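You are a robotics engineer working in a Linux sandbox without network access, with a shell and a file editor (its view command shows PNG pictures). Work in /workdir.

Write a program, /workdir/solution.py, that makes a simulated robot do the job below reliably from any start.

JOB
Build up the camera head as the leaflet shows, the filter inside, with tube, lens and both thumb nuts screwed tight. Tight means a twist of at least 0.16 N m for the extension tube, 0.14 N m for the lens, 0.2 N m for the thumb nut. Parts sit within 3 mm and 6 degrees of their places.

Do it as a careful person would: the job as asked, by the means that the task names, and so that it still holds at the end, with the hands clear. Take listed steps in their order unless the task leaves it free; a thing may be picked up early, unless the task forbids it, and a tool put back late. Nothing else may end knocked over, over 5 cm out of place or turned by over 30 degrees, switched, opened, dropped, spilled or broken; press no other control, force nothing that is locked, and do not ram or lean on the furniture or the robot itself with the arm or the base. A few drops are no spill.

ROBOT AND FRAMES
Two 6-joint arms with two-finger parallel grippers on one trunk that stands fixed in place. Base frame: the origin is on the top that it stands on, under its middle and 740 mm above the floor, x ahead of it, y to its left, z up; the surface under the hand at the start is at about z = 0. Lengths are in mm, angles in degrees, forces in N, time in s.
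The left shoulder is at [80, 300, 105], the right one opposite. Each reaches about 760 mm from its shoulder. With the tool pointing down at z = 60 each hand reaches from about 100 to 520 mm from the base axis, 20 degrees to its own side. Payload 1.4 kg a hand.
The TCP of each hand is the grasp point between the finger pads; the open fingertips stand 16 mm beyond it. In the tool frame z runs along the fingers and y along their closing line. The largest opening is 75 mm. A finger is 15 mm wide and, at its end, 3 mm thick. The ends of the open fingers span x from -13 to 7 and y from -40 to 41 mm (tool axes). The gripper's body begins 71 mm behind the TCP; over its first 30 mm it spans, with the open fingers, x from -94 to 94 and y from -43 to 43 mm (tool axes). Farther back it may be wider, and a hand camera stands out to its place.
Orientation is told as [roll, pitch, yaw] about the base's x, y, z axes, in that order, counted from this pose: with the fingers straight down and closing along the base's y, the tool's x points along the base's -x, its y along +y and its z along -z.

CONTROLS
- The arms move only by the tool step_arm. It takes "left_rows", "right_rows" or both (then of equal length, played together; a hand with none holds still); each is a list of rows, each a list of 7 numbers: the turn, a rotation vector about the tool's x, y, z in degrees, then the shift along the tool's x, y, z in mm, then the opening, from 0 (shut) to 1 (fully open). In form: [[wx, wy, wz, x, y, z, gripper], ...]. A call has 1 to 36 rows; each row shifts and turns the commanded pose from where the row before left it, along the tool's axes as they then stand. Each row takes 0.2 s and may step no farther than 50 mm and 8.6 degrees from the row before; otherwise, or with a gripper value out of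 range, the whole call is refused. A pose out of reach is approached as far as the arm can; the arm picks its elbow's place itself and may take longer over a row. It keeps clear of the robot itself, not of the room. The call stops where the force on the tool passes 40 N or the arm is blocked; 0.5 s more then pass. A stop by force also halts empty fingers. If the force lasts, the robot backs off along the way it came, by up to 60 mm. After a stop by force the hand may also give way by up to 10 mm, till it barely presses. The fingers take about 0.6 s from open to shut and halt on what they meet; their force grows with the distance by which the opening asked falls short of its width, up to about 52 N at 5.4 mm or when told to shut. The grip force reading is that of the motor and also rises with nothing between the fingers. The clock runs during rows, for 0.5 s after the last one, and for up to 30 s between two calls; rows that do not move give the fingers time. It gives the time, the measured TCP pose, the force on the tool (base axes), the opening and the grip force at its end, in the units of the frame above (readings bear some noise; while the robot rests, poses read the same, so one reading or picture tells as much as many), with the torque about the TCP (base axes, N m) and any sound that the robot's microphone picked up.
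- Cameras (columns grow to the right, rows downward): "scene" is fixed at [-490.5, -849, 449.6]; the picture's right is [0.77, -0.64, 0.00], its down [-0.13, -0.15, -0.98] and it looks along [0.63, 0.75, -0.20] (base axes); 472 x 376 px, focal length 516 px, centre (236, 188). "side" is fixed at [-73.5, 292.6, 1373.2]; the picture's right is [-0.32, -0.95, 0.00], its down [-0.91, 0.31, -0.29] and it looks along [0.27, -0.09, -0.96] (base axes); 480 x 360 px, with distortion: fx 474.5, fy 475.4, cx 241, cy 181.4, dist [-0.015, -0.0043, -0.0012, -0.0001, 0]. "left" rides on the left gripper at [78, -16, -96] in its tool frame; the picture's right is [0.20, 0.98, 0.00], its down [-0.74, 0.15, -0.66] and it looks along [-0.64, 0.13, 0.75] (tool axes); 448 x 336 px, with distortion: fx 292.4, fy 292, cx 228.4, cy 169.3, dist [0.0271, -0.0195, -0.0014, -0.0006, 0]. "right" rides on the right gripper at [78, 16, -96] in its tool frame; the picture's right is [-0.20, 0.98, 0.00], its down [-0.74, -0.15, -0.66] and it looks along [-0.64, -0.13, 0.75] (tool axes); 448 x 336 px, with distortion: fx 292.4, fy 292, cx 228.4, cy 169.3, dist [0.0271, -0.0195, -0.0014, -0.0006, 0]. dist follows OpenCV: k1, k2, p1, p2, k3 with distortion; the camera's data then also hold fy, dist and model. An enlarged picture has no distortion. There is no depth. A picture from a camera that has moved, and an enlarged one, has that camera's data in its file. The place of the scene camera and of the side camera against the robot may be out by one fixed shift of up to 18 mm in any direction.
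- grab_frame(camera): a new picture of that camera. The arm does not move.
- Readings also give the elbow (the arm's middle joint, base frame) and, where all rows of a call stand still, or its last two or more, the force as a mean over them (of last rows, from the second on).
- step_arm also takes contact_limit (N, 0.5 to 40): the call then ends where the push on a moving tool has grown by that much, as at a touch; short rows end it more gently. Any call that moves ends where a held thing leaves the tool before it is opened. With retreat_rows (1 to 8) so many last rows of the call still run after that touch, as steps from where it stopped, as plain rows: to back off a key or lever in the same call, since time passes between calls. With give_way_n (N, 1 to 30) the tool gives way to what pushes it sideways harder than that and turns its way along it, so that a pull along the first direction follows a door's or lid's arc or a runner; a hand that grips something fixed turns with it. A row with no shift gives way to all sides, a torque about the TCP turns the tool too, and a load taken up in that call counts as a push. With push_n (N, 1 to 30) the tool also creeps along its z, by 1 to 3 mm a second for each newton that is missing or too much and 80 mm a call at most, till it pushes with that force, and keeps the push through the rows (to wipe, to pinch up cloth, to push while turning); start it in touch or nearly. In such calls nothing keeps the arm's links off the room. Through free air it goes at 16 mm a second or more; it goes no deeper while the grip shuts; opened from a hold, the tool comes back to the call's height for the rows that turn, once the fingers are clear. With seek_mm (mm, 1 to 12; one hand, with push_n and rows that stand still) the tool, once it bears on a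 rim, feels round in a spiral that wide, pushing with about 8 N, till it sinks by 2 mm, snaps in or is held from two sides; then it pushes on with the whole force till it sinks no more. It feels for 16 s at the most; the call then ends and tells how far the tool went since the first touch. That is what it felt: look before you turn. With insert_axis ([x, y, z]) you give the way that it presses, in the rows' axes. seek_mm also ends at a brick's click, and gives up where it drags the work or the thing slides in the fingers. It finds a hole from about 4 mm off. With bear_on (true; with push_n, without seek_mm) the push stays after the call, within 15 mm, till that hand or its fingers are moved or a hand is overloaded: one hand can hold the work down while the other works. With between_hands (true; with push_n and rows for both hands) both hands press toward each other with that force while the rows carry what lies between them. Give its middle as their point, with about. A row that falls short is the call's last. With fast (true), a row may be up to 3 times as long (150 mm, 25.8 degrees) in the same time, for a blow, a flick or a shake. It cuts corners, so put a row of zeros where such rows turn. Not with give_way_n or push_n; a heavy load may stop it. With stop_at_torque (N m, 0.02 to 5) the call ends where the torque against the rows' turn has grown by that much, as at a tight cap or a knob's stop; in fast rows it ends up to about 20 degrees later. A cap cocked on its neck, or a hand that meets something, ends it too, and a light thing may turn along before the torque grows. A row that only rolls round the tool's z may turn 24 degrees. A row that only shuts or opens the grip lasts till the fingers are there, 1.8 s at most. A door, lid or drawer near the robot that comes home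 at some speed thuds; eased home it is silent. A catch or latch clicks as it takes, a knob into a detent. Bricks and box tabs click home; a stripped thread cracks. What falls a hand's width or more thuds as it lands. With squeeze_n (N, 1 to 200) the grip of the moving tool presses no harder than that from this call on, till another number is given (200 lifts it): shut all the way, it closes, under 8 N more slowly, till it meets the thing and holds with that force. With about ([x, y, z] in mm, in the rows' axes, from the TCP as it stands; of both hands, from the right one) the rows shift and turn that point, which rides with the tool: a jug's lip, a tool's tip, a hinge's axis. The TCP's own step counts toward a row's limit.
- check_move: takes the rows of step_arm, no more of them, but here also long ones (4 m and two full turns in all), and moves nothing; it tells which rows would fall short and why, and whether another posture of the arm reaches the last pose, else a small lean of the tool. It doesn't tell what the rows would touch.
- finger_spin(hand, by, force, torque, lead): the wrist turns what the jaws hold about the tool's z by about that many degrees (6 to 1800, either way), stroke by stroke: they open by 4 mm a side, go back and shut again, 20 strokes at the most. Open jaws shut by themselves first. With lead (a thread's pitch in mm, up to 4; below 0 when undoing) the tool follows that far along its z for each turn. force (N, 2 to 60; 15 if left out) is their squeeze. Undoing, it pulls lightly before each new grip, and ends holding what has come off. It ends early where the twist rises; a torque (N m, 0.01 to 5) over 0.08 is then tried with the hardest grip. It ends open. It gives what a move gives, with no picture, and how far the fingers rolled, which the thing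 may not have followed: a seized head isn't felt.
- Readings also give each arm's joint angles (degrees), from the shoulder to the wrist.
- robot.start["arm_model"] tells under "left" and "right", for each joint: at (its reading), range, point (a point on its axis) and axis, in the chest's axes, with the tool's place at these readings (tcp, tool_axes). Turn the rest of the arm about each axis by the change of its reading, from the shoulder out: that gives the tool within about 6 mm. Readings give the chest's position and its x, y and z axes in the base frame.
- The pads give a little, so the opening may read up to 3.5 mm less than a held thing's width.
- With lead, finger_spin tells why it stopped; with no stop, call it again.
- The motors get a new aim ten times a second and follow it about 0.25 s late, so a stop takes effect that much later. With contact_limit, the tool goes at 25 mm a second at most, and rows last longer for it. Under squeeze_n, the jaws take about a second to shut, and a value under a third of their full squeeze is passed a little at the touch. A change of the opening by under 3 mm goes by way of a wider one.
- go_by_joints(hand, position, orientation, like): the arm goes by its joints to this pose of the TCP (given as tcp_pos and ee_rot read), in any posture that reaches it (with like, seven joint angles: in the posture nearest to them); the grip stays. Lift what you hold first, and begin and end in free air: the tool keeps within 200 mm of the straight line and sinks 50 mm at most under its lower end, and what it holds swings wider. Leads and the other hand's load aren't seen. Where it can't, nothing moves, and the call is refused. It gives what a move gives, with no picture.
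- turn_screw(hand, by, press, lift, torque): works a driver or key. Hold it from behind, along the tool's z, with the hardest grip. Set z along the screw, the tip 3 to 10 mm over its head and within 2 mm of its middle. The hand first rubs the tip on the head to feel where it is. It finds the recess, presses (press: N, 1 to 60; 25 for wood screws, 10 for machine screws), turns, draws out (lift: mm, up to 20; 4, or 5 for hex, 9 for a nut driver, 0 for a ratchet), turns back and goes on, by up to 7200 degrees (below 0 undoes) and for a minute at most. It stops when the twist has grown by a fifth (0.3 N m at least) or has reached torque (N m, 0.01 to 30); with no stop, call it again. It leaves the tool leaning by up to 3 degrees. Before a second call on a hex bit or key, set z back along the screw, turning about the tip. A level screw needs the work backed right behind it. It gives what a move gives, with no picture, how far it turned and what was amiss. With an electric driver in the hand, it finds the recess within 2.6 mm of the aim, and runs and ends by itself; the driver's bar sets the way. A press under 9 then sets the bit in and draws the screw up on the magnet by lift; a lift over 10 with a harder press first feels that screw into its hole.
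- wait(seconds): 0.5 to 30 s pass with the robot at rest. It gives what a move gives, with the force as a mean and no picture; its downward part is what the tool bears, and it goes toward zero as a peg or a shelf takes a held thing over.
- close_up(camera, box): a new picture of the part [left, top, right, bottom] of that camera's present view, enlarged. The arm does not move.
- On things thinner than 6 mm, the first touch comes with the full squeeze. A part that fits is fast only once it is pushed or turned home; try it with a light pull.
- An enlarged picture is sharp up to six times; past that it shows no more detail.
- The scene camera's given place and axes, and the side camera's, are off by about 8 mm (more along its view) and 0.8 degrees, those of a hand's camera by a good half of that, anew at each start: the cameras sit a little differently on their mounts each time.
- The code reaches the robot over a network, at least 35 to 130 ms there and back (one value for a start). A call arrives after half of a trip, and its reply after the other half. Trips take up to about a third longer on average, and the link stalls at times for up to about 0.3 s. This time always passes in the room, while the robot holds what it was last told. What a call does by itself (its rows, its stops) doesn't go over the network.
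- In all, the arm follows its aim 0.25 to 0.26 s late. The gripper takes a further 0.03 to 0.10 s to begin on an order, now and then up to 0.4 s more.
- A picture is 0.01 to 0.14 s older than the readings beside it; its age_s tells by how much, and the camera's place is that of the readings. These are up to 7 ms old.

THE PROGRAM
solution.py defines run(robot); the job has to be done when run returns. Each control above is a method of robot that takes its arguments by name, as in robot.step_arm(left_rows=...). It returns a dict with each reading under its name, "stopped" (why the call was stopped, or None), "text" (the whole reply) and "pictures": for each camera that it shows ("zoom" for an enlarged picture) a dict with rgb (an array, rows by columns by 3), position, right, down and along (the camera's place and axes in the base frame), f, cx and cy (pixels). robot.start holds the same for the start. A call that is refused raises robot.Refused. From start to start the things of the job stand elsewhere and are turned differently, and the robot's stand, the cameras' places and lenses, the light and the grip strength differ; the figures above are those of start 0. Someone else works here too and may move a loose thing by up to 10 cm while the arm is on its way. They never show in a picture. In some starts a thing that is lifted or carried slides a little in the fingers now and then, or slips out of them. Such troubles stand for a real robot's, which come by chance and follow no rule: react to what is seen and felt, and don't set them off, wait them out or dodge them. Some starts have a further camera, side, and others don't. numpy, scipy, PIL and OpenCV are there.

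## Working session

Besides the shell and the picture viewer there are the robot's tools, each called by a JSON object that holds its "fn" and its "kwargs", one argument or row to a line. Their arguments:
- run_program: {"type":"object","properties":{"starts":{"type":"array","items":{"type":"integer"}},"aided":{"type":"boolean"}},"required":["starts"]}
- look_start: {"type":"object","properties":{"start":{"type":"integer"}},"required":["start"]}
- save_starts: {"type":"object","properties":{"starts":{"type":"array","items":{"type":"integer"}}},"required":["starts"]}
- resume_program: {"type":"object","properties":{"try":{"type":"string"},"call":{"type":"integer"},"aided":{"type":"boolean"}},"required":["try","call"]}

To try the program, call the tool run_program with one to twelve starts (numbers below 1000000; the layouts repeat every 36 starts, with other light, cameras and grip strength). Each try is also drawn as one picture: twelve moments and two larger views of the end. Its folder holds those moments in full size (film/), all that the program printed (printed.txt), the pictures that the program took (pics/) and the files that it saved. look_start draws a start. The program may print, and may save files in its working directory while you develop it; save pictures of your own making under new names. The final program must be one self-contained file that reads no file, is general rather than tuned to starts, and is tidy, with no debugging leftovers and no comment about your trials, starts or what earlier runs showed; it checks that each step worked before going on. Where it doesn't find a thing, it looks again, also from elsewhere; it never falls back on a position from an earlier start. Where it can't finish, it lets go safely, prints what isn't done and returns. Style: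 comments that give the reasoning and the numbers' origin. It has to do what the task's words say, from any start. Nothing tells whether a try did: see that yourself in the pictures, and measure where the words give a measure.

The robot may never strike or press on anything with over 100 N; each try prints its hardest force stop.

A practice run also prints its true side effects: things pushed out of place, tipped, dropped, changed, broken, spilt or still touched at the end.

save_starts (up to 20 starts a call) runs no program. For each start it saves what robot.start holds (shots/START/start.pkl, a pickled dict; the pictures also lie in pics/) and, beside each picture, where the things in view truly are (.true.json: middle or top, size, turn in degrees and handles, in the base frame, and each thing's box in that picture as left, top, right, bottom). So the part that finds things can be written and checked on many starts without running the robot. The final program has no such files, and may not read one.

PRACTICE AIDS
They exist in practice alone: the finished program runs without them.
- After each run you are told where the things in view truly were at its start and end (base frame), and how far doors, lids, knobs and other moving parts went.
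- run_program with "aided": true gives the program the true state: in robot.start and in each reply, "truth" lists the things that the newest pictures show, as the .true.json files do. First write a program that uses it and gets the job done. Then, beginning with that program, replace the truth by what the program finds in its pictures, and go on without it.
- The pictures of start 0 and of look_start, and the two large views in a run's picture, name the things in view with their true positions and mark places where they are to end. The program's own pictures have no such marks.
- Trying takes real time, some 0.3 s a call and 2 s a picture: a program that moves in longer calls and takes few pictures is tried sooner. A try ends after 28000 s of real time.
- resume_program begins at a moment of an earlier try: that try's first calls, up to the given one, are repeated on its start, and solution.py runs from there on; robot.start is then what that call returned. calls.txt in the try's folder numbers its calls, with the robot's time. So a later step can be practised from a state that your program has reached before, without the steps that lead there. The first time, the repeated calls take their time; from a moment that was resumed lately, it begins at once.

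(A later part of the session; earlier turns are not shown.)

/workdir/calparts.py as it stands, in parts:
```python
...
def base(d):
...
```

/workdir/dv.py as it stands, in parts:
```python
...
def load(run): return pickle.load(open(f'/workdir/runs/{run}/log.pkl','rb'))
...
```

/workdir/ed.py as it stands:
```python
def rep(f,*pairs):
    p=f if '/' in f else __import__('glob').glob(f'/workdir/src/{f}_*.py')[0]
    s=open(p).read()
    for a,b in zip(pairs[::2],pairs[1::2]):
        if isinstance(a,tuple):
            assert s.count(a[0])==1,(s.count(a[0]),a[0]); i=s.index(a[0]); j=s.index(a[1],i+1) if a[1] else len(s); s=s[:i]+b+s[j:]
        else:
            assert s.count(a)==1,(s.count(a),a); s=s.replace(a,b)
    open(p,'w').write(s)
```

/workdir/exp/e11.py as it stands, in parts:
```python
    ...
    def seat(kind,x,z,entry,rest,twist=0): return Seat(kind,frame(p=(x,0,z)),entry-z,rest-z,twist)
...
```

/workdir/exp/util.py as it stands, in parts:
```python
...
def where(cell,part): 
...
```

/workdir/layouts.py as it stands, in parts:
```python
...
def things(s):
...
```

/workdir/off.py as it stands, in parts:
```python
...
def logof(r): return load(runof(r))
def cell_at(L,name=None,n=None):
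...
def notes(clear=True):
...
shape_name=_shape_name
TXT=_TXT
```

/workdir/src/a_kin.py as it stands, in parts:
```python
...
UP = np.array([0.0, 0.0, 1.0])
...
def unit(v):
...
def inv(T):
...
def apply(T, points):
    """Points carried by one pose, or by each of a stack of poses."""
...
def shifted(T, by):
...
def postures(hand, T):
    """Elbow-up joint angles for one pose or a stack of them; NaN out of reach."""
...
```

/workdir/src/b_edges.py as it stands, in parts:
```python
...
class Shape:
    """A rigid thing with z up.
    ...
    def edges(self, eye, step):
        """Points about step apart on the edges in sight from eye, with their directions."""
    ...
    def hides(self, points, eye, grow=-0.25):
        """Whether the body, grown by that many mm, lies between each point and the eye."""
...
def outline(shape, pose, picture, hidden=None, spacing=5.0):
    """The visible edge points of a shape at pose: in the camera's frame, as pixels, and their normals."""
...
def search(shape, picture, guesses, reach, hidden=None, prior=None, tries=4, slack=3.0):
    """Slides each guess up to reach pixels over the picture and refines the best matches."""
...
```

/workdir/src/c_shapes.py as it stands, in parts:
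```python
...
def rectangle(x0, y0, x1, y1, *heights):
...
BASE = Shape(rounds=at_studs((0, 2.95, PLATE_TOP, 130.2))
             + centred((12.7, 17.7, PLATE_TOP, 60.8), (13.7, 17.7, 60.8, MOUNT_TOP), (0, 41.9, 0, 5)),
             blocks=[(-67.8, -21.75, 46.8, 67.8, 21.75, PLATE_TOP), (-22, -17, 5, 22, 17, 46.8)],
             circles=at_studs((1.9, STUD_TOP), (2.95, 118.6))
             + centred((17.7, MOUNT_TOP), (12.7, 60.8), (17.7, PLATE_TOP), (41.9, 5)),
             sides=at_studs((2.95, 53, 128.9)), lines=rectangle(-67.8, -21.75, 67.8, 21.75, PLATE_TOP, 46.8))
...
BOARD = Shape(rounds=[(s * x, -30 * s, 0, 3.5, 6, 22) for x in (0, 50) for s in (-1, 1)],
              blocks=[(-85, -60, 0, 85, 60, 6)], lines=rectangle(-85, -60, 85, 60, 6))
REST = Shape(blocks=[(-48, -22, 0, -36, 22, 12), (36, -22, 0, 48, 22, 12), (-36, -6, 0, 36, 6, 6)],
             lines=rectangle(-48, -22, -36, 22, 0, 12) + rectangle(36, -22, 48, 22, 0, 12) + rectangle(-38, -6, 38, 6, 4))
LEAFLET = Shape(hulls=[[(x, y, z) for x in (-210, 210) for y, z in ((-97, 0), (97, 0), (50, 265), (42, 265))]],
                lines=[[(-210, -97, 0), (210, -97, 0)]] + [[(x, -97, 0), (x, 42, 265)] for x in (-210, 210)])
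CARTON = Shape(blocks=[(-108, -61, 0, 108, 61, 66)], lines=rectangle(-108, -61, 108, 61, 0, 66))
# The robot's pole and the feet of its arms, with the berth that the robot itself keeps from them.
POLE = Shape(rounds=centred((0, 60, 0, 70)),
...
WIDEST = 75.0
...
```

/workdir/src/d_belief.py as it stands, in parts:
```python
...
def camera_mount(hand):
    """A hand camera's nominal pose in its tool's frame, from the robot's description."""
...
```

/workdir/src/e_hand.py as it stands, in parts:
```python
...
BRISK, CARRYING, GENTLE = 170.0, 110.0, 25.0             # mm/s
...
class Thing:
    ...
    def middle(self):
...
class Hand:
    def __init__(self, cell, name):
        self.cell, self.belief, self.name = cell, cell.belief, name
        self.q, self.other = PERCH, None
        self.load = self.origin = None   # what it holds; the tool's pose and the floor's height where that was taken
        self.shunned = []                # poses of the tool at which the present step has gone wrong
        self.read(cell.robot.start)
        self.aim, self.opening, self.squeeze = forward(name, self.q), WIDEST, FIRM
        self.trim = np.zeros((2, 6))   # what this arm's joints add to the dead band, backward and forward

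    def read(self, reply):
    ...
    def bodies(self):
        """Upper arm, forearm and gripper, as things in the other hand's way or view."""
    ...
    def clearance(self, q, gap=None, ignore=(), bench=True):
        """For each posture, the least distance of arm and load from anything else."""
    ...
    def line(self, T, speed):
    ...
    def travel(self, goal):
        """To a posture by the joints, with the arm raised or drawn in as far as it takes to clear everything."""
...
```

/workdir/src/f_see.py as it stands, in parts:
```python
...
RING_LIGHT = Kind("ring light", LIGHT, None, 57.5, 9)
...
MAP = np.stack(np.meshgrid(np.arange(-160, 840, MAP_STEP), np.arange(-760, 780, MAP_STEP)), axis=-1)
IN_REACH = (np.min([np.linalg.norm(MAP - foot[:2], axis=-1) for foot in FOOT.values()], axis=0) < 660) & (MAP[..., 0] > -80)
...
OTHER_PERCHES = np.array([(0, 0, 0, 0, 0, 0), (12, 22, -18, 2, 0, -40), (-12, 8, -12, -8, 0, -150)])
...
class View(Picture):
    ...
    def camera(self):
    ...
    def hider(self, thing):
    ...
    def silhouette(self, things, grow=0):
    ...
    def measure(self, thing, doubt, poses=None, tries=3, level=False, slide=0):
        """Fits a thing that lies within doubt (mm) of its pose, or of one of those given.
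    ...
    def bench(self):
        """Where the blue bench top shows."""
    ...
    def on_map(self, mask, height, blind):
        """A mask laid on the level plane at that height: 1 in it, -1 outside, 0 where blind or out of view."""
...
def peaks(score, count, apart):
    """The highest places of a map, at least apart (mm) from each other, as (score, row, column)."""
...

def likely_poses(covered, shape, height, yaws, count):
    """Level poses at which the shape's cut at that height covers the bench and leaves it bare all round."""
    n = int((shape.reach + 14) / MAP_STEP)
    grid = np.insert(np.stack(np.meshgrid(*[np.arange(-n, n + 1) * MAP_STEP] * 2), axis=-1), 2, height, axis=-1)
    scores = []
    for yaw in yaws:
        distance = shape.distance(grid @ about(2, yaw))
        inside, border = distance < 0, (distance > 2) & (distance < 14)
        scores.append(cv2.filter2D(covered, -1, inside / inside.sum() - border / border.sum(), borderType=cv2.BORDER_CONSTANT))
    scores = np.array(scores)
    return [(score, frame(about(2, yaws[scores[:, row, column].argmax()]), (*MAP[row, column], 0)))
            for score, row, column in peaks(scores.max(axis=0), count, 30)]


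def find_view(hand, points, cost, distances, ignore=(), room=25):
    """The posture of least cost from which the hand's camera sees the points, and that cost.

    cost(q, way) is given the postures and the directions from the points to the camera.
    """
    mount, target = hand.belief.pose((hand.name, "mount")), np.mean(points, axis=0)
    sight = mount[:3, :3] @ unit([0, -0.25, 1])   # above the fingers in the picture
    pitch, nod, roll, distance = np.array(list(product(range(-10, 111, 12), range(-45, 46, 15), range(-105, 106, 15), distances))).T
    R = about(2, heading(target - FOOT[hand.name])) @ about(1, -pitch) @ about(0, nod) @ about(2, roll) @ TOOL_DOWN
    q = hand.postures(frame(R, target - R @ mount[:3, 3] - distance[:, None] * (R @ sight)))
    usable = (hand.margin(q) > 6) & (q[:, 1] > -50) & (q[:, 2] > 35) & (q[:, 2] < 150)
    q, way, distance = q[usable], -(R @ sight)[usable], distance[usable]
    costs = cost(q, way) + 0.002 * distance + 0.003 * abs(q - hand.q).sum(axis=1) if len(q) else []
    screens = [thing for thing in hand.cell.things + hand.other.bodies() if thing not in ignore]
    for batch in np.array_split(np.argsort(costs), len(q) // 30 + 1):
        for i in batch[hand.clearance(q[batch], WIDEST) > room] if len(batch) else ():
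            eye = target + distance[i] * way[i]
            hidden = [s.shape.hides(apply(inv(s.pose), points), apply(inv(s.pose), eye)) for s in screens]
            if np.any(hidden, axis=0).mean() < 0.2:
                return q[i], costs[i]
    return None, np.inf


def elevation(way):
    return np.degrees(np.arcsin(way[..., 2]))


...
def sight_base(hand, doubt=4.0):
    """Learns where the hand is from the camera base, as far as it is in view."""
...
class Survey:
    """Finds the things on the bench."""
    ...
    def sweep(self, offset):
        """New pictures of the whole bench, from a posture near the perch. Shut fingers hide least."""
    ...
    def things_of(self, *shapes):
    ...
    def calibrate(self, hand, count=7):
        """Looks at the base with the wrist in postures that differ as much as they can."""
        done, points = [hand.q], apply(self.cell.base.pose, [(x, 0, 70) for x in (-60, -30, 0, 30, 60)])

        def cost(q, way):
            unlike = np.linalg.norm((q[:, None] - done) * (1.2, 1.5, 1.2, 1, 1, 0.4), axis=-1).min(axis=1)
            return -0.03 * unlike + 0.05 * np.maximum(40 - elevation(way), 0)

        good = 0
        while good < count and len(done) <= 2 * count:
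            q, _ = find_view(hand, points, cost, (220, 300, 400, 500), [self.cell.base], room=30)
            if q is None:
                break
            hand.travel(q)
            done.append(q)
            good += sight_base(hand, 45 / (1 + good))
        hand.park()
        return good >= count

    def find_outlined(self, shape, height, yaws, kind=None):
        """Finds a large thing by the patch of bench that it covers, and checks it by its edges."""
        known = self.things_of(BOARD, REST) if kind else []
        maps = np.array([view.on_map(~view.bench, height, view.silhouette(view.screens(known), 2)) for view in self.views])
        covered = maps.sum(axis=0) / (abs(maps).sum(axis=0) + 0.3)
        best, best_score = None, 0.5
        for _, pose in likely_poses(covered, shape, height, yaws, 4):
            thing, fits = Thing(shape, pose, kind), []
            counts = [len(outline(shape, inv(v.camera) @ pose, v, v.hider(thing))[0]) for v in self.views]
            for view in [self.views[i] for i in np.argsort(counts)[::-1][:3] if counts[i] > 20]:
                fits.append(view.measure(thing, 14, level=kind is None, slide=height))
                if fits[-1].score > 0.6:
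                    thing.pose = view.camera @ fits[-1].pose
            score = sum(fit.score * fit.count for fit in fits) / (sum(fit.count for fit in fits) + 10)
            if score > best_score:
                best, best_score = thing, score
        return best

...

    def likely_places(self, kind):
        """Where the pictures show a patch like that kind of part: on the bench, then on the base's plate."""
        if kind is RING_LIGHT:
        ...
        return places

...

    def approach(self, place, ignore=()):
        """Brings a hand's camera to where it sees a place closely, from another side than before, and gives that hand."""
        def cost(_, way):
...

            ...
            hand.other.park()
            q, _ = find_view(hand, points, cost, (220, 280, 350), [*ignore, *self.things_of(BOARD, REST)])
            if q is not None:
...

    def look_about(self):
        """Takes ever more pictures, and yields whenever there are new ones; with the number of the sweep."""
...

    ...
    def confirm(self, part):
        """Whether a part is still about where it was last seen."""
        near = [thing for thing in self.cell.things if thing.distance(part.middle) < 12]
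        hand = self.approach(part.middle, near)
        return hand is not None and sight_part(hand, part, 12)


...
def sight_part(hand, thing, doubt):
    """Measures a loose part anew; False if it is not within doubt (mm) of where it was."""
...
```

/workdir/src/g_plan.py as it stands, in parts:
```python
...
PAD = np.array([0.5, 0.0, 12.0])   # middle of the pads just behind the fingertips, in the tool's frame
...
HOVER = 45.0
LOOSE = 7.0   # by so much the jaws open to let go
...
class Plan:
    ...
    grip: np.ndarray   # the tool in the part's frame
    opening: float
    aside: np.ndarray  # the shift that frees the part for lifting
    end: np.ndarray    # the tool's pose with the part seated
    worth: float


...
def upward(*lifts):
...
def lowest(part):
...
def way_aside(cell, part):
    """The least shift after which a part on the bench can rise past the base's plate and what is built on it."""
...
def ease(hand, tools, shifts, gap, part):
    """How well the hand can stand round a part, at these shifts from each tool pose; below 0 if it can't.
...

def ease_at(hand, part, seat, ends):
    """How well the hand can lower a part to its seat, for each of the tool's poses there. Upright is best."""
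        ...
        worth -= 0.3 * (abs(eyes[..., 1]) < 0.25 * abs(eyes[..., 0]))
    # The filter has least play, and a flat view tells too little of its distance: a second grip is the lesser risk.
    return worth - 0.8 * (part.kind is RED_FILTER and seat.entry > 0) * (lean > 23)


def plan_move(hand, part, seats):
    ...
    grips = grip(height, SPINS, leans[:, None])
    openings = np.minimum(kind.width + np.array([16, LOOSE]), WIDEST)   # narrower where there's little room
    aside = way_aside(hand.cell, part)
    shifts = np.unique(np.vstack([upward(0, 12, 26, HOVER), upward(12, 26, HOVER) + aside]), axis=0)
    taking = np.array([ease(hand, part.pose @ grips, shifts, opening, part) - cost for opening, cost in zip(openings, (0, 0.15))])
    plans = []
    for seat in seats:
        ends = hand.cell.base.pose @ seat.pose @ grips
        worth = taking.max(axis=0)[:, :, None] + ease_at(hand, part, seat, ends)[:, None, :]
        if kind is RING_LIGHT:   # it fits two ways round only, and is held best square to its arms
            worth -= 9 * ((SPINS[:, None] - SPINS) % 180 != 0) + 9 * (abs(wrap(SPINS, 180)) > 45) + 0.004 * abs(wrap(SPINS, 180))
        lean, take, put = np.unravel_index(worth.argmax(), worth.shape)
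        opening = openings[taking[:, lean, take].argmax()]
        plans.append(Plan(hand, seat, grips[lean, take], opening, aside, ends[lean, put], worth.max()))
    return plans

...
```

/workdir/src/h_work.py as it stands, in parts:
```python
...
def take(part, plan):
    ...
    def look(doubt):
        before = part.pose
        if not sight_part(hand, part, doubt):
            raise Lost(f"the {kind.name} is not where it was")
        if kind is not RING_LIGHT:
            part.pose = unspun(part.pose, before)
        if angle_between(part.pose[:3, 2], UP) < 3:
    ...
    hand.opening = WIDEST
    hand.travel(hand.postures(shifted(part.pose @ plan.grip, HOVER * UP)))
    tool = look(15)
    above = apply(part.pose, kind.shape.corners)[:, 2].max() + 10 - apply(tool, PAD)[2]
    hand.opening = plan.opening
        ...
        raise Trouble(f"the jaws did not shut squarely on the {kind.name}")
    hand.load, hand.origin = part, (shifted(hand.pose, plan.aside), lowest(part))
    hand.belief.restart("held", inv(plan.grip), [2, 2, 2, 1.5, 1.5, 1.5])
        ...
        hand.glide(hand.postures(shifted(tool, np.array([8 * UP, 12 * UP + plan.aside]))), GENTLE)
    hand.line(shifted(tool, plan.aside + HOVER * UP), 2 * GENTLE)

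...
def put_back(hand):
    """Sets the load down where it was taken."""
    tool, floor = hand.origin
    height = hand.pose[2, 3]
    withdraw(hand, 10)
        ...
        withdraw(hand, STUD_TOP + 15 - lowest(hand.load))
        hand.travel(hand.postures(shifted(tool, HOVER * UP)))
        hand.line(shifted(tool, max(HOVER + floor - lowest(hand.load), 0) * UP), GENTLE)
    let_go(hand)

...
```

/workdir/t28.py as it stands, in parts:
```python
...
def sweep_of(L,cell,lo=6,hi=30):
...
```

```bash
cd /workdir; grep LEAFLET runs/022_start127/notes.txt | cut -c1-150; cat t28.py | head -20; python3 see.py 022_start127 8:32 -r
```

```text
[63 132s]    fit 22 right LEAFLET 0.60 49 at [ 791.2 -460.3    0. ] tilt 0.00 moved [ 35.2 -44.3   0. ]
[63 132s]    fit 16 left LEAFLET 0.57 44 at [ 790.7 -458.2    0. ] tilt 0.00 moved [-0.6  2.1  0. ]
[63 132s]    fit 24 right LEAFLET 0.44 26 at [ 796.2 -491.9    0. ] tilt 0.00 moved [  5.  -31.5   0. ]
[63 132s]    fit 16 left LEAFLET 0.63 46 at [ 809.5 -405.8    0. ] tilt 0.00 moved [ 53.5 -21.8   0. ]
[63 132s]    fit 22 right LEAFLET 0.47 42 at [ 835.2 -393.7    0. ] tilt 0.00 moved [25.7 12.1  0. ]
[63 132s]    fit 24 right LEAFLET 0.44 32 at [ 800.8 -416.7    0. ] tilt 0.00 moved [ -8.7 -10.9  -0. ]
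[63 132s]    fit 22 right LEAFLET 0.59 50 at [ 791.  -475.2    0. ] tilt 0.00 moved [ 35.  -27.2   0. ]
[63 132s]    fit 16 left LEAFLET 0.56 49 at [ 745.5 -405.3    0. ] tilt 0.00 moved [-10.5  42.7   0. ]
[63 132s]    fit 24 right LEAFLET 0.42 27 at [ 783.5 -490.1    0. ] tilt 0.00 moved [ 27.5 -42.1   0. ]
[63 132s]    fit 16 left LEAFLET 0.57 49 at [ 793.1 -369.9    0. ] tilt 0.01 moved [ 33.1 -13.9   0. ]
[63 132s]    fit 22 right LEAFLET 0.59 42 at [ 792.8 -347.4    0. ] tilt 0.00 moved [32.8  8.6  0. ]
[63 132s]    fit 24 right LEAFLET 0.63 38 at [ 780.5 -334.3    0. ] tilt 0.00 moved [20.5 21.7  0. ]
[95 198s] THING LEAFLET [ 780.5  -334.28  132.5 ] -83.82 0.00
from off import *
def sweep_of(L,cell,lo=6,hi=30):
    S=shots(L);return [view_of(cell,e) for n,e in S.items() if lo<n<hi and e['args']['box']==[0,0,448,336] and e['state']['hands'][e['args']['camera']=='right'][1]<10]
if __name__=='__main__':
  rows=[]
  for r,p,kind in (('021_start114',(212,212,15),EXTENSION_TUBE),('021_start118',(414,-98,8),THUMB_NUT)):
    L=logof(r);cell=cell_at(L,'mapped');V=sweep_of(L,cell);row=[]
    for v in V:
        c=v.project(apply(inv(v.camera),np.array([p],float)))[0].round().astype(int)
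        if not(20<c[0]<428 and 20<c[1]<316): continue
        im=np.ascontiguousarray(v.rgb).astype(np.uint8);a=cv2.resize(cv2.getRectSubPix(im,(90,90),tuple(map(float,c))),None,fx=2.4,fy=2.4)
        m=np.dstack([v.coloured(kind),v.silhouette(v.screens([t for t in cell.things if t.shape is BOARD]),3),v.bench]).astype(np.uint8)*200
        b=cv2.resize(cv2.getRectSubPix(m,(90,90),tuple(map(float,c))),None,fx=2.4,fy=2.4)
        row.append(np.vstack([a,b]))
    rows.append(np.hstack((row+[0*row[0]]*6)[:6]))
  cv2.imwrite('v/a.png',np.vstack(rows)[...,::-1])
```

View /workdir/v/a.png

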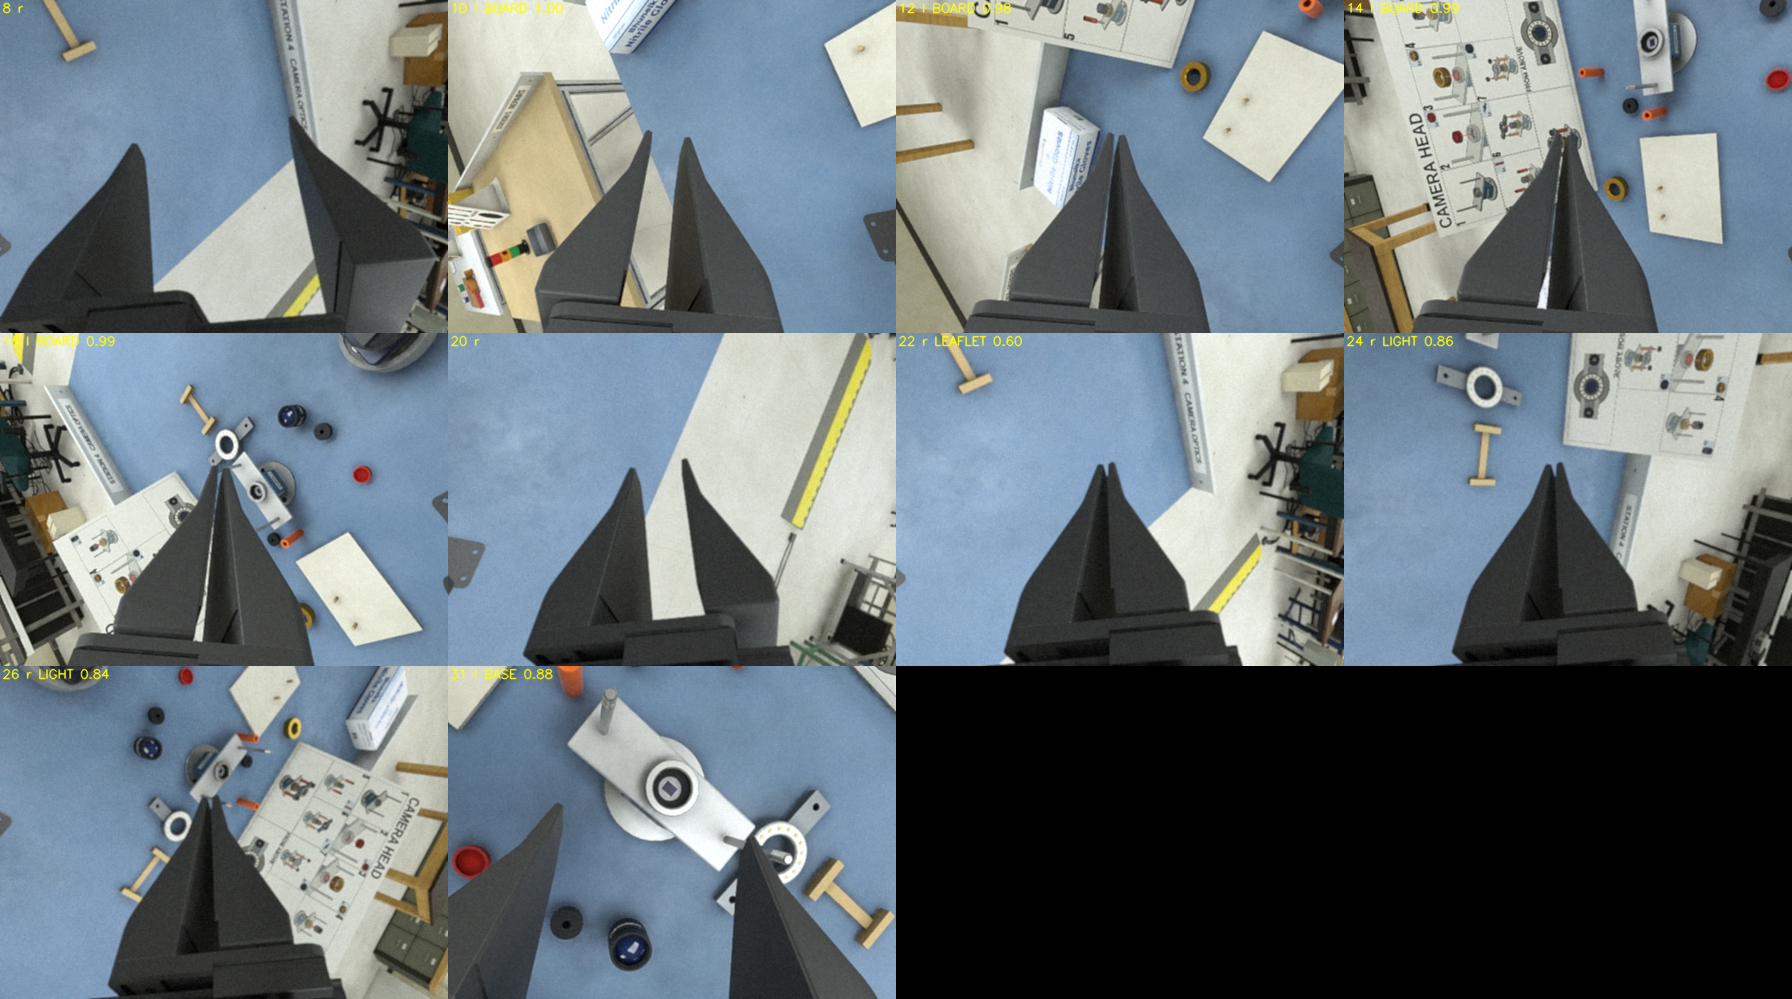

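```bash
cd /workdir; python3 - <<'E'
from ed import rep
rep('c',"CARTON = Shape(blocks=[(-108, -61, 0, 108, 61, 66)], lines=rectangle(-108, -61, 108, 61, 0, 66))\n","")
rep('f',
"def likely_poses(covered, shape, height, yaws, count):\n    \"\"\"Level poses at which",
"def likely_poses(covered, shape, height, yaws, count, area=IN_REACH):\n    \"\"\"Level poses at which",
"peaks(scores.max(axis=0), count, 30)]","peaks(np.where(area, scores.max(axis=0), -9), count, 30)]",
("def find_view","    mount, target"),
'''def hidden_share(things, points, eyes):
    """For one eye or each of many, the share of the points that lie behind any of the things."""
    pairs = np.array(np.broadcast_arrays(points, eyes[..., None, :]))
    hidden = [thing.shape.hides(*apply(inv(thing.pose), pairs.reshape(2, -1, 3))) for thing in things]
    return np.any(hidden, axis=0).reshape(pairs.shape[1:-1]).mean(axis=-1)


def find_view(hand, points, cost, distances, ignore=(), room=25):
    """The posture of least cost from which the hand's camera sees the points, or None.

    cost(q, way) is given the postures and the directions from the points to the camera.
    """
''',
("    q, way, distance = q[usable]","def elevation"),
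'''    if not usable.any():
        return None
    q, way, distance = q[usable], -(R @ sight)[usable], distance[usable]
    screens = [thing for thing in hand.cell.things + hand.other.bodies() if thing not in ignore]
    hidden = hidden_share(screens, points, target + distance[:, None] * way)
    order = np.argsort(cost(q, way) + 8 * hidden + 0.002 * distance + 0.003 * abs(q - hand.q).sum(axis=1))
    q = q[order[hidden[order] < 0.7]]
    for first in range(0, len(q), 30):
        free = hand.clearance(q[first:first + 30], WIDEST) > room
        if free.any():
            return q[first + free.argmax()]
    return None


''',
"q, _ = find_view(hand, points, cost, (220, 300","q = find_view(hand, points, cost, (220, 300",
("    def find_outlined","    def likely_places"),
'''    def find_outlined(self, shape, height, yaws, kind=None, area=IN_REACH):
        """Finds a large thing by the patch of bench that it covers, and checks it by its edges."""
        known = self.things_of(BOARD, REST) if kind else []
        maps = np.array([view.on_map(~view.bench, height, view.silhouette(view.screens(known), 2)) for view in self.views])
        covered = maps.sum(axis=0) / (abs(maps).sum(axis=0) + 0.3)
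        best, best_merit = None, 4
        for _, pose in likely_poses(covered, shape, height, yaws, 4, area):
            thing, fits = Thing(shape, pose, kind), []
            counts = [len(outline(shape, inv(v.camera) @ pose, v, v.hider(thing))[0]) for v in self.views]
            for view in [self.views[i] for i in np.argsort(counts)[::-1][:3] if counts[i] > 20]:
                fits.append(view.measure(thing, 14, level=kind is None, slide=height))
                if fits[-1].score > 0.6 and fits[-1] is max(fits, key=lambda fit: fit.merit):
                    thing.pose = view.camera @ fits[-1].pose
            merit = sum(fit.merit - 0.05 * fit.count for fit in fits)
            if merit > best_merit:
                best, best_merit = thing, merit
        return best

    def map_bench(self):
        """Finds what else stands on the bench. The tall leaflet, which faces the robot from behind the base, matters most."""
        by_the_base = np.linalg.norm(MAP - self.cell.base.middle[:2], axis=-1) < 380
        for number, offset in enumerate(OTHER_PERCHES):
            if number:
                self.sweep(offset)
            leaflet = self.find_outlined(LEAFLET, 4, range(-160, -20, 3), area=by_the_base)
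            if leaflet:
                self.cell.things.append(leaflet)
                break
        for shape in (BOARD, REST):
            thing = self.find_outlined(shape, 5, range(0, 180, 5))
            if thing:
                self.cell.things.append(thing)
        self.cell.unmapped.clear()

''',
("            q, _ = find_view(hand, points, cost, (220, 280, 350)","    def look_about"),
'''            q = find_view(hand, points, cost, (220, 280, 350), [part, *self.things_of(BOARD, REST)])
            if q is not None:
                hand.opening = WIDEST
                hand.travel(q)
                if self.cell.base.distance(place) < 40:   # here a part's place against the base counts most
                    sight_base(hand)
                self.close_looks.append((place, unit(hand.belief.camera(hand.name, q)[:3, 3] - place)))
                return hand
        return None

''',
"    def approach(self, place, ignore=()):","    def approach(self, place, part=None):",
"""        near = [thing for thing in self.cell.things if thing.distance(part.middle) < 12]
        hand = self.approach(part.middle, near)
""","""        hand = self.approach(part.middle, part)
""")
rep('g',
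"""    opening: float
    aside: np.ndarray  # the shift that frees the part for lifting
""","""    opening: float
    hover: float       # from this height the hand comes down, and so far it lifts
    aside: np.ndarray  # the shift that frees the part for lifting
""",
("def ease_at","    # The filter has least play"),
'''def hidden_from(hand, tools, part, pose):
    """How much of a part at that pose the hand's camera can't see, for one pose of the tool or each of many."""
    near = [thing for thing in hand.cell.things if thing is not part and thing.distance(pose[:3, 3]) < 100]
    eyes = apply(tools, camera_mount(hand.name)[:3, 3])
    return hidden_share([hand.cell.base] + near, apply(pose, part.shape.corners[::3]) + 2 * UP, eyes)


def ease_at(hand, part, seat, ends):
    """How well the hand can lower a part to its seat, for each of the tool's poses there. Upright and in full view is best."""
    lifts = upward(*np.linspace(seat.rest + 3, seat.entry + 20, int(seat.entry / 25) + 2))
    lean = np.degrees(np.arccos(np.clip(-ends[..., 2, 2], -1, 1)))
    hidden = hidden_from(hand, ends, part, shifted(hand.cell.base.pose @ seat.pose, seat.entry * UP))
    worth = ease(hand, ends, lifts, part.kind.width + LOOSE, part) - 0.007 * lean - 0.5 * np.sqrt(hidden)
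''',
("    openings = np.minimum(kind.width","    plans = []"),
'''    aside = way_aside(hand.cell, part)
    # Where there's little room the jaws open less, or the hand also stays lower: opening, hover, and what that costs.
    ways = [(min(kind.width + 16, WIDEST), HOVER, 0), (kind.width + LOOSE, HOVER, 0.15), (kind.width + LOOSE, 22, 0.4)]
    taking = []
    for opening, hover, cost in ways:
        lifts = upward(*np.linspace(12, hover, int(hover / 25) + 2))
        shifts = np.unique(np.vstack([upward(0), lifts, lifts + aside]), axis=0)
        taking.append(ease(hand, part.pose @ grips, shifts, opening, part) - cost)
    taking = np.array(taking) - 0.5 * hidden_from(hand, part.pose @ grips, part, part.pose)
''',
"""        opening = openings[taking[:, lean, take].argmax()]
        plans.append(Plan(hand, seat, grips[lean, take], opening, aside,""","""        opening, hover, _ = ways[taking[:, lean, take].argmax()]
        plans.append(Plan(hand, seat, grips[lean, take], opening, hover, aside,""")
rep('h',
"""        before = part.pose
        if not sight_part(hand, part, doubt):
""","""        before = part.pose
        if hidden_from(hand, hand.pose, part, part.pose) > 0.5:   # then the base, which hides it, has to guide the hand
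            sight_base(hand)
        elif not sight_part(hand, part, doubt):
""",
"shifted(part.pose @ plan.grip, HOVER * UP)","shifted(part.pose @ plan.grip, plan.hover * UP)",
"above = apply(part.pose, kind.shape.corners)[:, 2].max() + 10 - apply(tool, PAD)[2]","above = min(apply(part.pose, kind.shape.corners)[:, 2].max() + 10 - apply(tool, PAD)[2], plan.hover)",
"(shifted(hand.pose, plan.aside), lowest(part))","(shifted(hand.pose, plan.aside + plan.hover * UP), plan.hover, lowest(part))",
"plan.aside + HOVER * UP","plan.aside + plan.hover * UP",
"    tool, floor = hand.origin\n","    lifted, hover, floor = hand.origin\n",
"""        hand.travel(hand.postures(shifted(tool, HOVER * UP)))
        hand.line(shifted(tool, max(HOVER + floor - lowest(hand.load), 0) * UP), GENTLE)
""","""        hand.travel(hand.postures(lifted))
        hand.line(shifted(lifted, -min(lowest(hand.load) - floor, hover) * UP), GENTLE)
""")
rep('e',"# what it holds; the tool's pose and the floor's height where that was taken","# what it holds; to which pose, how far and from what height that was lifted")
E
cat > t39.py <<'E'
from t28 import *
import time
F=pickle.load(open('found.pkl','rb'))
for d in sorted(glob.glob('runs/02[1-3]_*'))[int(sys.argv[1])::2]:
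    s=int(d.split('start')[1]);L=logof(d[5:]);cell=cell_at(L,'mapped');old={t.shape:t for t in cell.things[4:]};del cell.things[4:]
    sv=Survey(cell);sv.views=sweep_of(L,cell);sv.sweep=lambda o:print('SWEEP',end='')
    sv.map_bench();l=sv.likely_places(RING_LIGHT);R=[p for n,p,k in F[s%36] if n=='LIGHT'][0]
    print(s%36,*[f"{shape_name(t.shape)[0]}{np.linalg.norm(t.middle-old[t.shape].middle):.0f}" if t.shape in old else f'new{t.middle.round()}' for t in cell.things[4:]],'light',l and np.linalg.norm(l[0][:2]-R[:2,3]).round(),end=' | ',flush=True)
E
export OMP_NUM_THREADS=1; (python3 t39.py 0 > v/d1.txt 2>&1 & python3 t39.py 1 > v/d2.txt 2>&1; wait); cat v/d1.txt v/d2.txt
```

```text
0 L0 B15 R0 light 1.0 | 2 L3 B12 R4 light 4.0 | 4 L7 B5 R7 light 2.0 | 6 L3 B1 R3 light 2.0 | 8 L0 B1 light 2.0 | 10 L6 B4 R8 light 1.0 | 12 L0 B17 R9 light 4.0 | 14 L4 B1 R2 light 1.0 | 16 L0 B3 light 2.0 | 18 L17 B9 R26 light 1.0 | 20 L2 B1 R8 light 4.0 | 22 L6 B3 R4 light 3.0 | 24 L0 B15 R7 light 5.0 | 26 L10 B5 R20 light 1.0 | 28 L28 B25 R18 light 5.0 | 30 L4 B4 R0 light 3.0 | 32 L8 B0 R8 light 7.0 | 34 L4 B2 R16 light 3.0 | 1 L8 B3 R13 light 2.0 | 3 L0 B8 R2 light 1.0 | 5 L12 B2 R26 light 32.0 | 7 L7 B0 R3 light 3.0 | 9 L6 B0 R8 light 7.0 | 11 L6 B5 R0 light 2.0 | 13 L9 B1 light 4.0 | 15 L4 B4 R11 light 7.0 | 17 L12 B3 R0 light [] | 19 L474 B3 R2 light 3.0 | 21 L7 B6 R4 light 2.0 | 23 L0 B4 R10 light 2.0 | 25 L5 B2 R8 light 2.0 | 27 L10 B0 R11 light 0.0 | 29 L8 B15 R11 light 3.0 | 31 L4 B2 R6 light 9.0 | 33 L3 B2 R1 light 12.0 | 35 L6 B2 R5 light 2.0 | 
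```

```bash
cd /workdir; cat > t40.py <<'E'
from t28 import *
F=pickle.load(open('found.pkl','rb'))
for r in ('022_start125','021_start113'):
    s=int(r.split('start')[1]);L=logof(r);cell=cell_at(L,'mapped');del cell.things[4:]
    sv=Survey(cell);sv.views=sweep_of(L,cell);sv.map_bench();TXT.clear();l=sv.likely_places(RING_LIGHT);print([p[:3,3] for n,p,k in F[s%36] if n=='LIGHT'],l);notes()
E
python3 t40.py | cut -c1-130; grep -E "CHECK ring|BEHIND" runs/022_start125/notes.txt | head -5
```

```text
[array([380.67, 127.35,   7.66])] []
[26 0s]    fit 14 left LIGHT 0.53 69 at [377.1 129.9   7.8] tilt 3.29 moved [-2.9  5.9  7.8]
[26 0s]    fit 26 right LIGHT 0.50 53 at [386.6 126.8  -4.3] tilt 7.21 moved [ 6.6  2.8 -4.3]
[26 0s]    fit 14 left LIGHT 0.37 79 at [365.2  81.3 -10.4] tilt 21.01 moved [  9.2 -10.7 -10.4]
[26 0s]    fit 26 right LIGHT 0.47 53 at [364.9 112.5  16.4] tilt 3.33 moved [ 8.9 20.5 16.4]
[26 0s]    fit 14 left LIGHT 0.34 92 at [207.7 188.6 -27.2] tilt 3.49 moved [ 11.7   8.6 -27.2]
[26 0s]    fit 16 left LIGHT 0.35 88 at [215.5 185.  -46.8] tilt 14.37 moved [ 19.5   5.  -46.8]
[26 0s]    fit 26 right LIGHT 0.36 74 at [213.3 186.8 -25. ] tilt 15.16 moved [ 17.3   6.8 -25. ]
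[26 0s]    fit 26 right LIGHT 0.46 21 at [387.2 533.2 -16.6] tilt 13.84 moved [-24.8   5.2 -16.6]
[array([501.13, -76.23,  -0.4 ])] [array([481.34, -51.12,   7.8 ])]
[26 0s]    fit 24 right LIGHT 0.94 78 at [481.6 -51.4  -5.4] tilt 2.84 moved [ 1.6  4.6 -5.4]
[26 0s]    fit 16 left LIGHT 0.75 66 at [498.5 -77.4  -4.7] tilt 1.03 moved [ 16.9 -26.    0.7]
[26 0s]    fit 24 right LIGHT 0.94 78 at [481.7 -51.4  -5.4] tilt 2.82 moved [-10.3  32.6  -5.4]
[26 0s]    fit 16 left LIGHT 0.73 67 at [495.  -75.8  -1.8] tilt 0.65 moved [ 13.3 -24.5   3.7]
[26 0s]    fit 12 left LIGHT 0.20 65 at [411.  287.7   4.8] tilt 6.97 moved [7.  7.7 4.8]
[26 0s]    fit 14 left LIGHT 0.20 55 at [412.5 277.6   0.5] tilt 1.44 moved [ 8.5 -2.4  0.5]
[26 0s]    fit 26 right LIGHT 0.23 56 at [402.7 287.8  -0.6] tilt 12.40 moved [-1.3  7.8 -0.6]
[26 0s]    fit 24 right LIGHT 0.28 59 at [ 433.9 -106.2    4.4] tilt 5.07 moved [17.9  1.8  4.4]
[26 0s]    fit 16 left LIGHT 0.29 77 at [ 425.8 -116.3   14.4] tilt 11.81 moved [ 9.8 -8.3 14.4]
[62 122s] CHECK ring light [388.36 128.7    7.8 ] left
[450 926s] CHECK ring light [373.74 130.72   7.8 ] left
```

```bash
cd /workdir; cat > t41.py <<'E'
from t28 import *
for r in ('021_start113','023_start136','022_start126'):
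    L=logof(r);cell=cell_at(L,'mapped');print(r,[cell.belief[h.name,'zero'].round(1) for h in cell.hands])
    for v in sweep_of(L,cell):
        o=[]
        for t in cell.things[3:]:
            if t.shape in (BASE,BOARD,REST):
                f=v.measure(t,25,level=True)
                if f.count>15: o.append(f'{shape_name(t.shape)} {f.score:.2f}/{f.count} {((v.camera@f.pose)[:2,3]-t.pose[:2,3]).round()}')
        if o: print(' ',v.n,v.hand.name,v.q.round(1),*o)
E
python3 t41.py; grep -m8 "LIGHT" runs/021_start113/notes.txt | cut -c1-120;  grep "CHECK ring" -A4 runs/021_start113/notes.txt | cut -c1-120; python3 layouts.py | sed -n 6p
```

```text
021_start113 [array([-2.6,  0.1,  0.7,  1.5,  2.4, -1.2]), array([ 3.6,  0.1, -0.5, -6.6, -0.2,  1.9])]
  12 left [  1.1 -34.8  85.9  84.1  85.2  96. ] BOARD 0.97/29 [-2. -1.]
  14 left [ 34.4 -35.1  86.1  84.   83.9  94.3] BASE 0.79/108 [-3.  2.] BOARD 0.89/39 [-2. -1.]
  16 left [ 69.3 -34.7  85.5  83.7  84.9  94.7] BASE 0.73/54 [-3.  0.] BOARD 1.00/21 [-1. -1.] REST 0.81/29 [-7.  5.]
  22 right [ -0.6 -34.9  86.4  83.9  82.6  93.1] REST 0.73/21 [-18.  20.]
  24 right [ 35.4 -35.5  85.5  85.1  84.5  94.6] BASE 0.62/51 [-38.  13.] REST 0.81/36 [-15.  21.]
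  26 right [ 70.  -35.4  86.4  84.2  85.3  95.4] BASE 0.53/43 [-12.  -5.] BOARD 0.80/28 [-18. -15.]
023_start136 [array([-1.4,  0.1,  0. , -2.3,  1.2,  0.5]), array([ 1.5,  0.3, -0.4, -5.7, -1.3,  0.5])]
  10 left [-36.2 -35.3  85.7  84.3  84.8  94.6] BOARD 0.85/44 [-1. 25.]
  12 left [ -0.4 -34.9  86.3  84.1  84.6  94.7] BASE 0.73/145 [-5. -1.] BOARD 0.99/28 [-1. 29.]
  14 left [ 35.1 -35.2  85.8  84.2  85.3  95.1] BASE 0.69/118 [-5.  2.] REST 0.74/36 [18. -5.]
  16 left [ 69.3 -35.1  86.5  83.9  84.   94.1] BASE 0.70/46 [2. 6.]
  24 right [ 34.3 -35.3  85.6  84.1  83.4  94.5] REST 0.77/25 [-0.  0.]
  26 right [ 70.2 -35.3  86.4  84.2  85.2  95.3] BASE 0.65/120 [  1. -22.] BOARD 0.76/23 [ 0. -0.]
022_start126 [array([ 1.7,  0.6, -0.1, -3.2,  0.7,  1.1]), array([-1.1, -0.3,  0.1,  0.8,  1.6,  1.4])]
  12 left [  0.2 -34.9  86.3  84.1  84.2  94.3] BOARD 0.96/32 [ -5. -11.]
  14 left [ 34.5 -35.2  85.9  84.   84.6  94.6] BASE 0.76/47 [-8.  7.] BOARD 0.96/56 [-6. -6.]
  16 left [ 69.7 -35.3  86.6  84.   84.9  94.6] BASE 0.71/44 [-3. 15.] BOARD 0.99/26 [-0.  0.] REST 0.68/28 [-0.  0.]
  22 right [  0.4 -35.2  86.8  83.9  85.5  95.3] REST 0.79/43 [  8. -25.]
  24 right [ 34.1 -34.9  85.9  84.   84.2  94.3] BASE 0.88/112 [-4.  1.] REST 0.84/30 [  6. -25.]
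  26 right [ 68.8 -34.9  86.   83.8  84.6  94.8] BASE 0.70/39 [-9. -0.] BOARD 0.95/42 [ -9. -16.]
[82 159s]    fit 44 right LIGHT 0.93 78 at [503.4 -82.   -1. ] tilt 1.78 moved [ 3.4 -2.  -1. ]
[82 159s]    fit 36 left LIGHT 0.74 67 at [500.5 -78.3  -0.2] tilt 1.74 moved [-2.9  3.7  0.8]
[82 159s]    fit 34 left LIGHT 0.86 68 at [505.1 -80.3  -5.9] tilt 2.21 moved [ 4.6 -2.  -5.6]
[82 159s]    fit 44 right LIGHT 0.27 88 at [ 423.9 -125.7   31.6] tilt 13.78 moved [ -0.1 -21.7  31.6]
[82 159s]    fit 36 left LIGHT 0.29 79 at [ 425.7 -114.2   10.6] tilt 3.11 moved [  1.7 -10.2  10.6]
[82 159s]    fit 34 left LIGHT 0.28 66 at [ 437.6 -111.6   14.4] tilt 1.75 moved [13.6 -7.6 14.4]
[82 159s]    fit 32 left LIGHT 0.19 92 at [419.2 284.7  11.4] tilt 8.97 moved [-0.8  4.7 11.4]
[82 159s]    fit 34 left LIGHT 0.25 38 at [424.5 279.7  -6.9] tilt 5.99 moved [ 4.5 -0.3 -6.9]
5  T(479,182,t13) leaf(647,-43) L(211,181) rest(410,-170,y-90) B(413,193,y-102) F(293,124) R(484,-106) S(263,186) S(280,-25) N(134,-96) N(221,-138)
```

```bash
cd /workdir; cat > t42.py <<'E'
import glob,re
for d in sorted(glob.glob('runs/02[1-9]_*')):
    t=open(d+'/notes.txt').read();t0=t[:t.index('CHECKPOINT mapped')];t1=t[len(t0):]
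    o=[]
    for h in ('left','right'):
        o.append(''.join('+' if 'learn True' in l else ('r' if 'learn False' in l else '-') for l in t0.splitlines() if re.search(rf'^\[(\d+) .*fit \1 {h} (BASE|fingers)',l)))
    B=[l for l in t1.splitlines() if ' BASE ' in l and 'fit' in l]
    print(d[-3:],*o,f"{sum('learn True' not in l for l in B)}/{len(B)}",end=' | ')
E
python3 t42.py; echo; grep -E "right (BASE|fingers)" runs/021_start113/notes.txt | head -22 | cut -c1-150
```

```text
108 +++++++ +++++++ 17/33 | 109 +++++++ +++++++ 11/28 | 110 +++++++ +++++++ 8/32 | 111 +++++++ +++++++ 6/30 | 112 +++++++ +++++++ 8/30 | 113 +++++++ +++++++ 17/34 | 114 +++++++ +++++++ 0/2 | 115 +++++++ +++++++ 0/14 | 116 +++++++ +++++++ 11/25 | 117 +++++++ +++++++ 7/30 | 118 +++++++ +++++++ 2/33 | 119 +++++++ +++++++ 14/26 | 120 +++++++ +++++++ 16/54 | 121 +++++++ +++++++ 2/23 | 122 +++++++ +++++++ 4/28 | 123 +++++++ +++++++ 0/0 | 124 +++++++ +++++++ 11/31 | 125 +++++++ +++++++ 14/28 | 126 +++++++ +++++++ 5/19 | 127 +++++++ +++++++ 2/29 | 128 +++++++ +++++++ 0/0 | 129 +++++++ +++++++ 9/32 | 130 +++++++ +++++++ 3/31 | 131 +++++++ +++++++ 14/31 | 132 +++++++ +++++++ 13/31 | 133 +++++++ +++++++ 11/30 | 134 +++++++ +++++++ 5/30 | 135 +++++++ +++++++ 13/31 | 136 +++++++ +++++++ 12/33 | 137 +++++++ +++++++ 6/29 | 138 +++++++ +++++++ 14/37 | 139 +++++++ +++++++ 4/17 | 140 +++++++ +++++++ 0/0 | 141 +++++++ +++++++ 8/31 | 142 +++++++ +++++++ 6/29 | 143 +++++++ +++++++ 4/32 | 
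[28 46s]    fit 26 right BASE 0.29 99 at [315.4  33.2 -38. ] tilt 7.81 moved [ 27.4 -46.8 -38. ]
[28 46s]    fit 24 right BASE 0.37 121 at [ 375.4 -118.7    3.2] tilt 2.49 moved [-4.6  5.3  3.2]
[28 46s]    fit 26 right BASE 0.31 102 at [372.9  68.5 -36.6] tilt 4.66 moved [ 36.9 -31.5 -36.6]
[28 46s]    fit 26 right BASE 0.35 112 at [522.   74.6  12.9] tilt 6.37 moved [26.   2.6 12.9]
[28 46s]    fit 24 right BASE 0.41 133 at [ 467.5 -117.1  -42. ] tilt 16.64 moved [ 91.5 -21.1 -42. ]
[28 46s]    fit 22 right BASE 0.56 30 at [ 482.5 -184.7   50.1] tilt 7.18 moved [-13.5   7.3  50.1]
[28 46s]    fit 24 right BASE 0.45 93 at [405.9  13.6  36.9] tilt 16.39 moved [-18.1  33.6  36.9]
[28 46s]    fit 22 right BASE 0.29 140 at [ 584.7 -308.    47.7] tilt 5.95 moved [-39.3 -16.   47.7]
[28 46s]    fit 20 right BASE 0.25 135 at [ 368.4 -586.2  -20.9] tilt 8.57 moved [ 56.4 -22.2 -20.9]
[28 46s]    fit 20 right BASE 0.56 42 at [ 161.1 -567.6   54.3] tilt 32.42 moved [-98.9  -3.6  54.3]
[28 46s]    fit 20 right BASE 0.35 130 at [ 331.7 -523.2   98.3] tilt 25.96 moved [-12.3  40.8  98.3]
[28 46s]    fit 22 right BASE 0.34 119 at [ 670.7 -409.3   -5.4] tilt 7.11 moved [ 38.7 -37.3  -5.4]
[68 129s]    fit 68 right BASE 0.81 222 at [389.4   2.   -4.6] tilt 7.87 moved [ 26.7 -51.1  -4.6] | learn True chi 8
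[70 134s]    fit 70 right BASE 0.85 383 at [368.3  68.6  -6.5] tilt 1.77 moved [-3.1  5.4 -6.5] | learn True chi 2
[72 142s]    fit 72 right BASE 0.86 357 at [379.9  71.4   2.9] tilt 0.75 moved [2.8 0.8 2.9] | learn True chi 3
[74 145s]    fit 74 right BASE 0.88 301 at [375.7  70.8   1. ] tilt 0.71 moved [-1.1  0.4  1. ] | learn True chi 7
[76 149s]    fit 76 right BASE 0.91 384 at [375.4  72.2   2.4] tilt 0.55 moved [-0.7  2.2  2.4] | learn True chi 3
[78 152s]    fit 78 right BASE 0.88 420 at [375.3  72.   -0.2] tilt 0.16 moved [-1.1  1.1 -0.2] | learn True chi 3
[80 155s]    fit 80 right BASE 0.86 390 at [373.1  70.2  -5.4] tilt 0.73 moved [-3.2 -0.6 -5.4] | learn True chi 16
[450 894s]    fit 450 right BASE 0.95 21 at [378.3  70.1   1.4] tilt 0.77 moved [ 1.9 -1.3  1.4]
[461 906s]    fit 461 right BASE 0.89 25 at [378.5  72.5  -0.1] tilt 0.90 moved [ 2.   1.  -0.1]
[471 916s]    fit 471 right BASE 0.87 25 at [377.8  79.7  -5.6] tilt 0.59 moved [ 1.4  8.3 -5.6]
```

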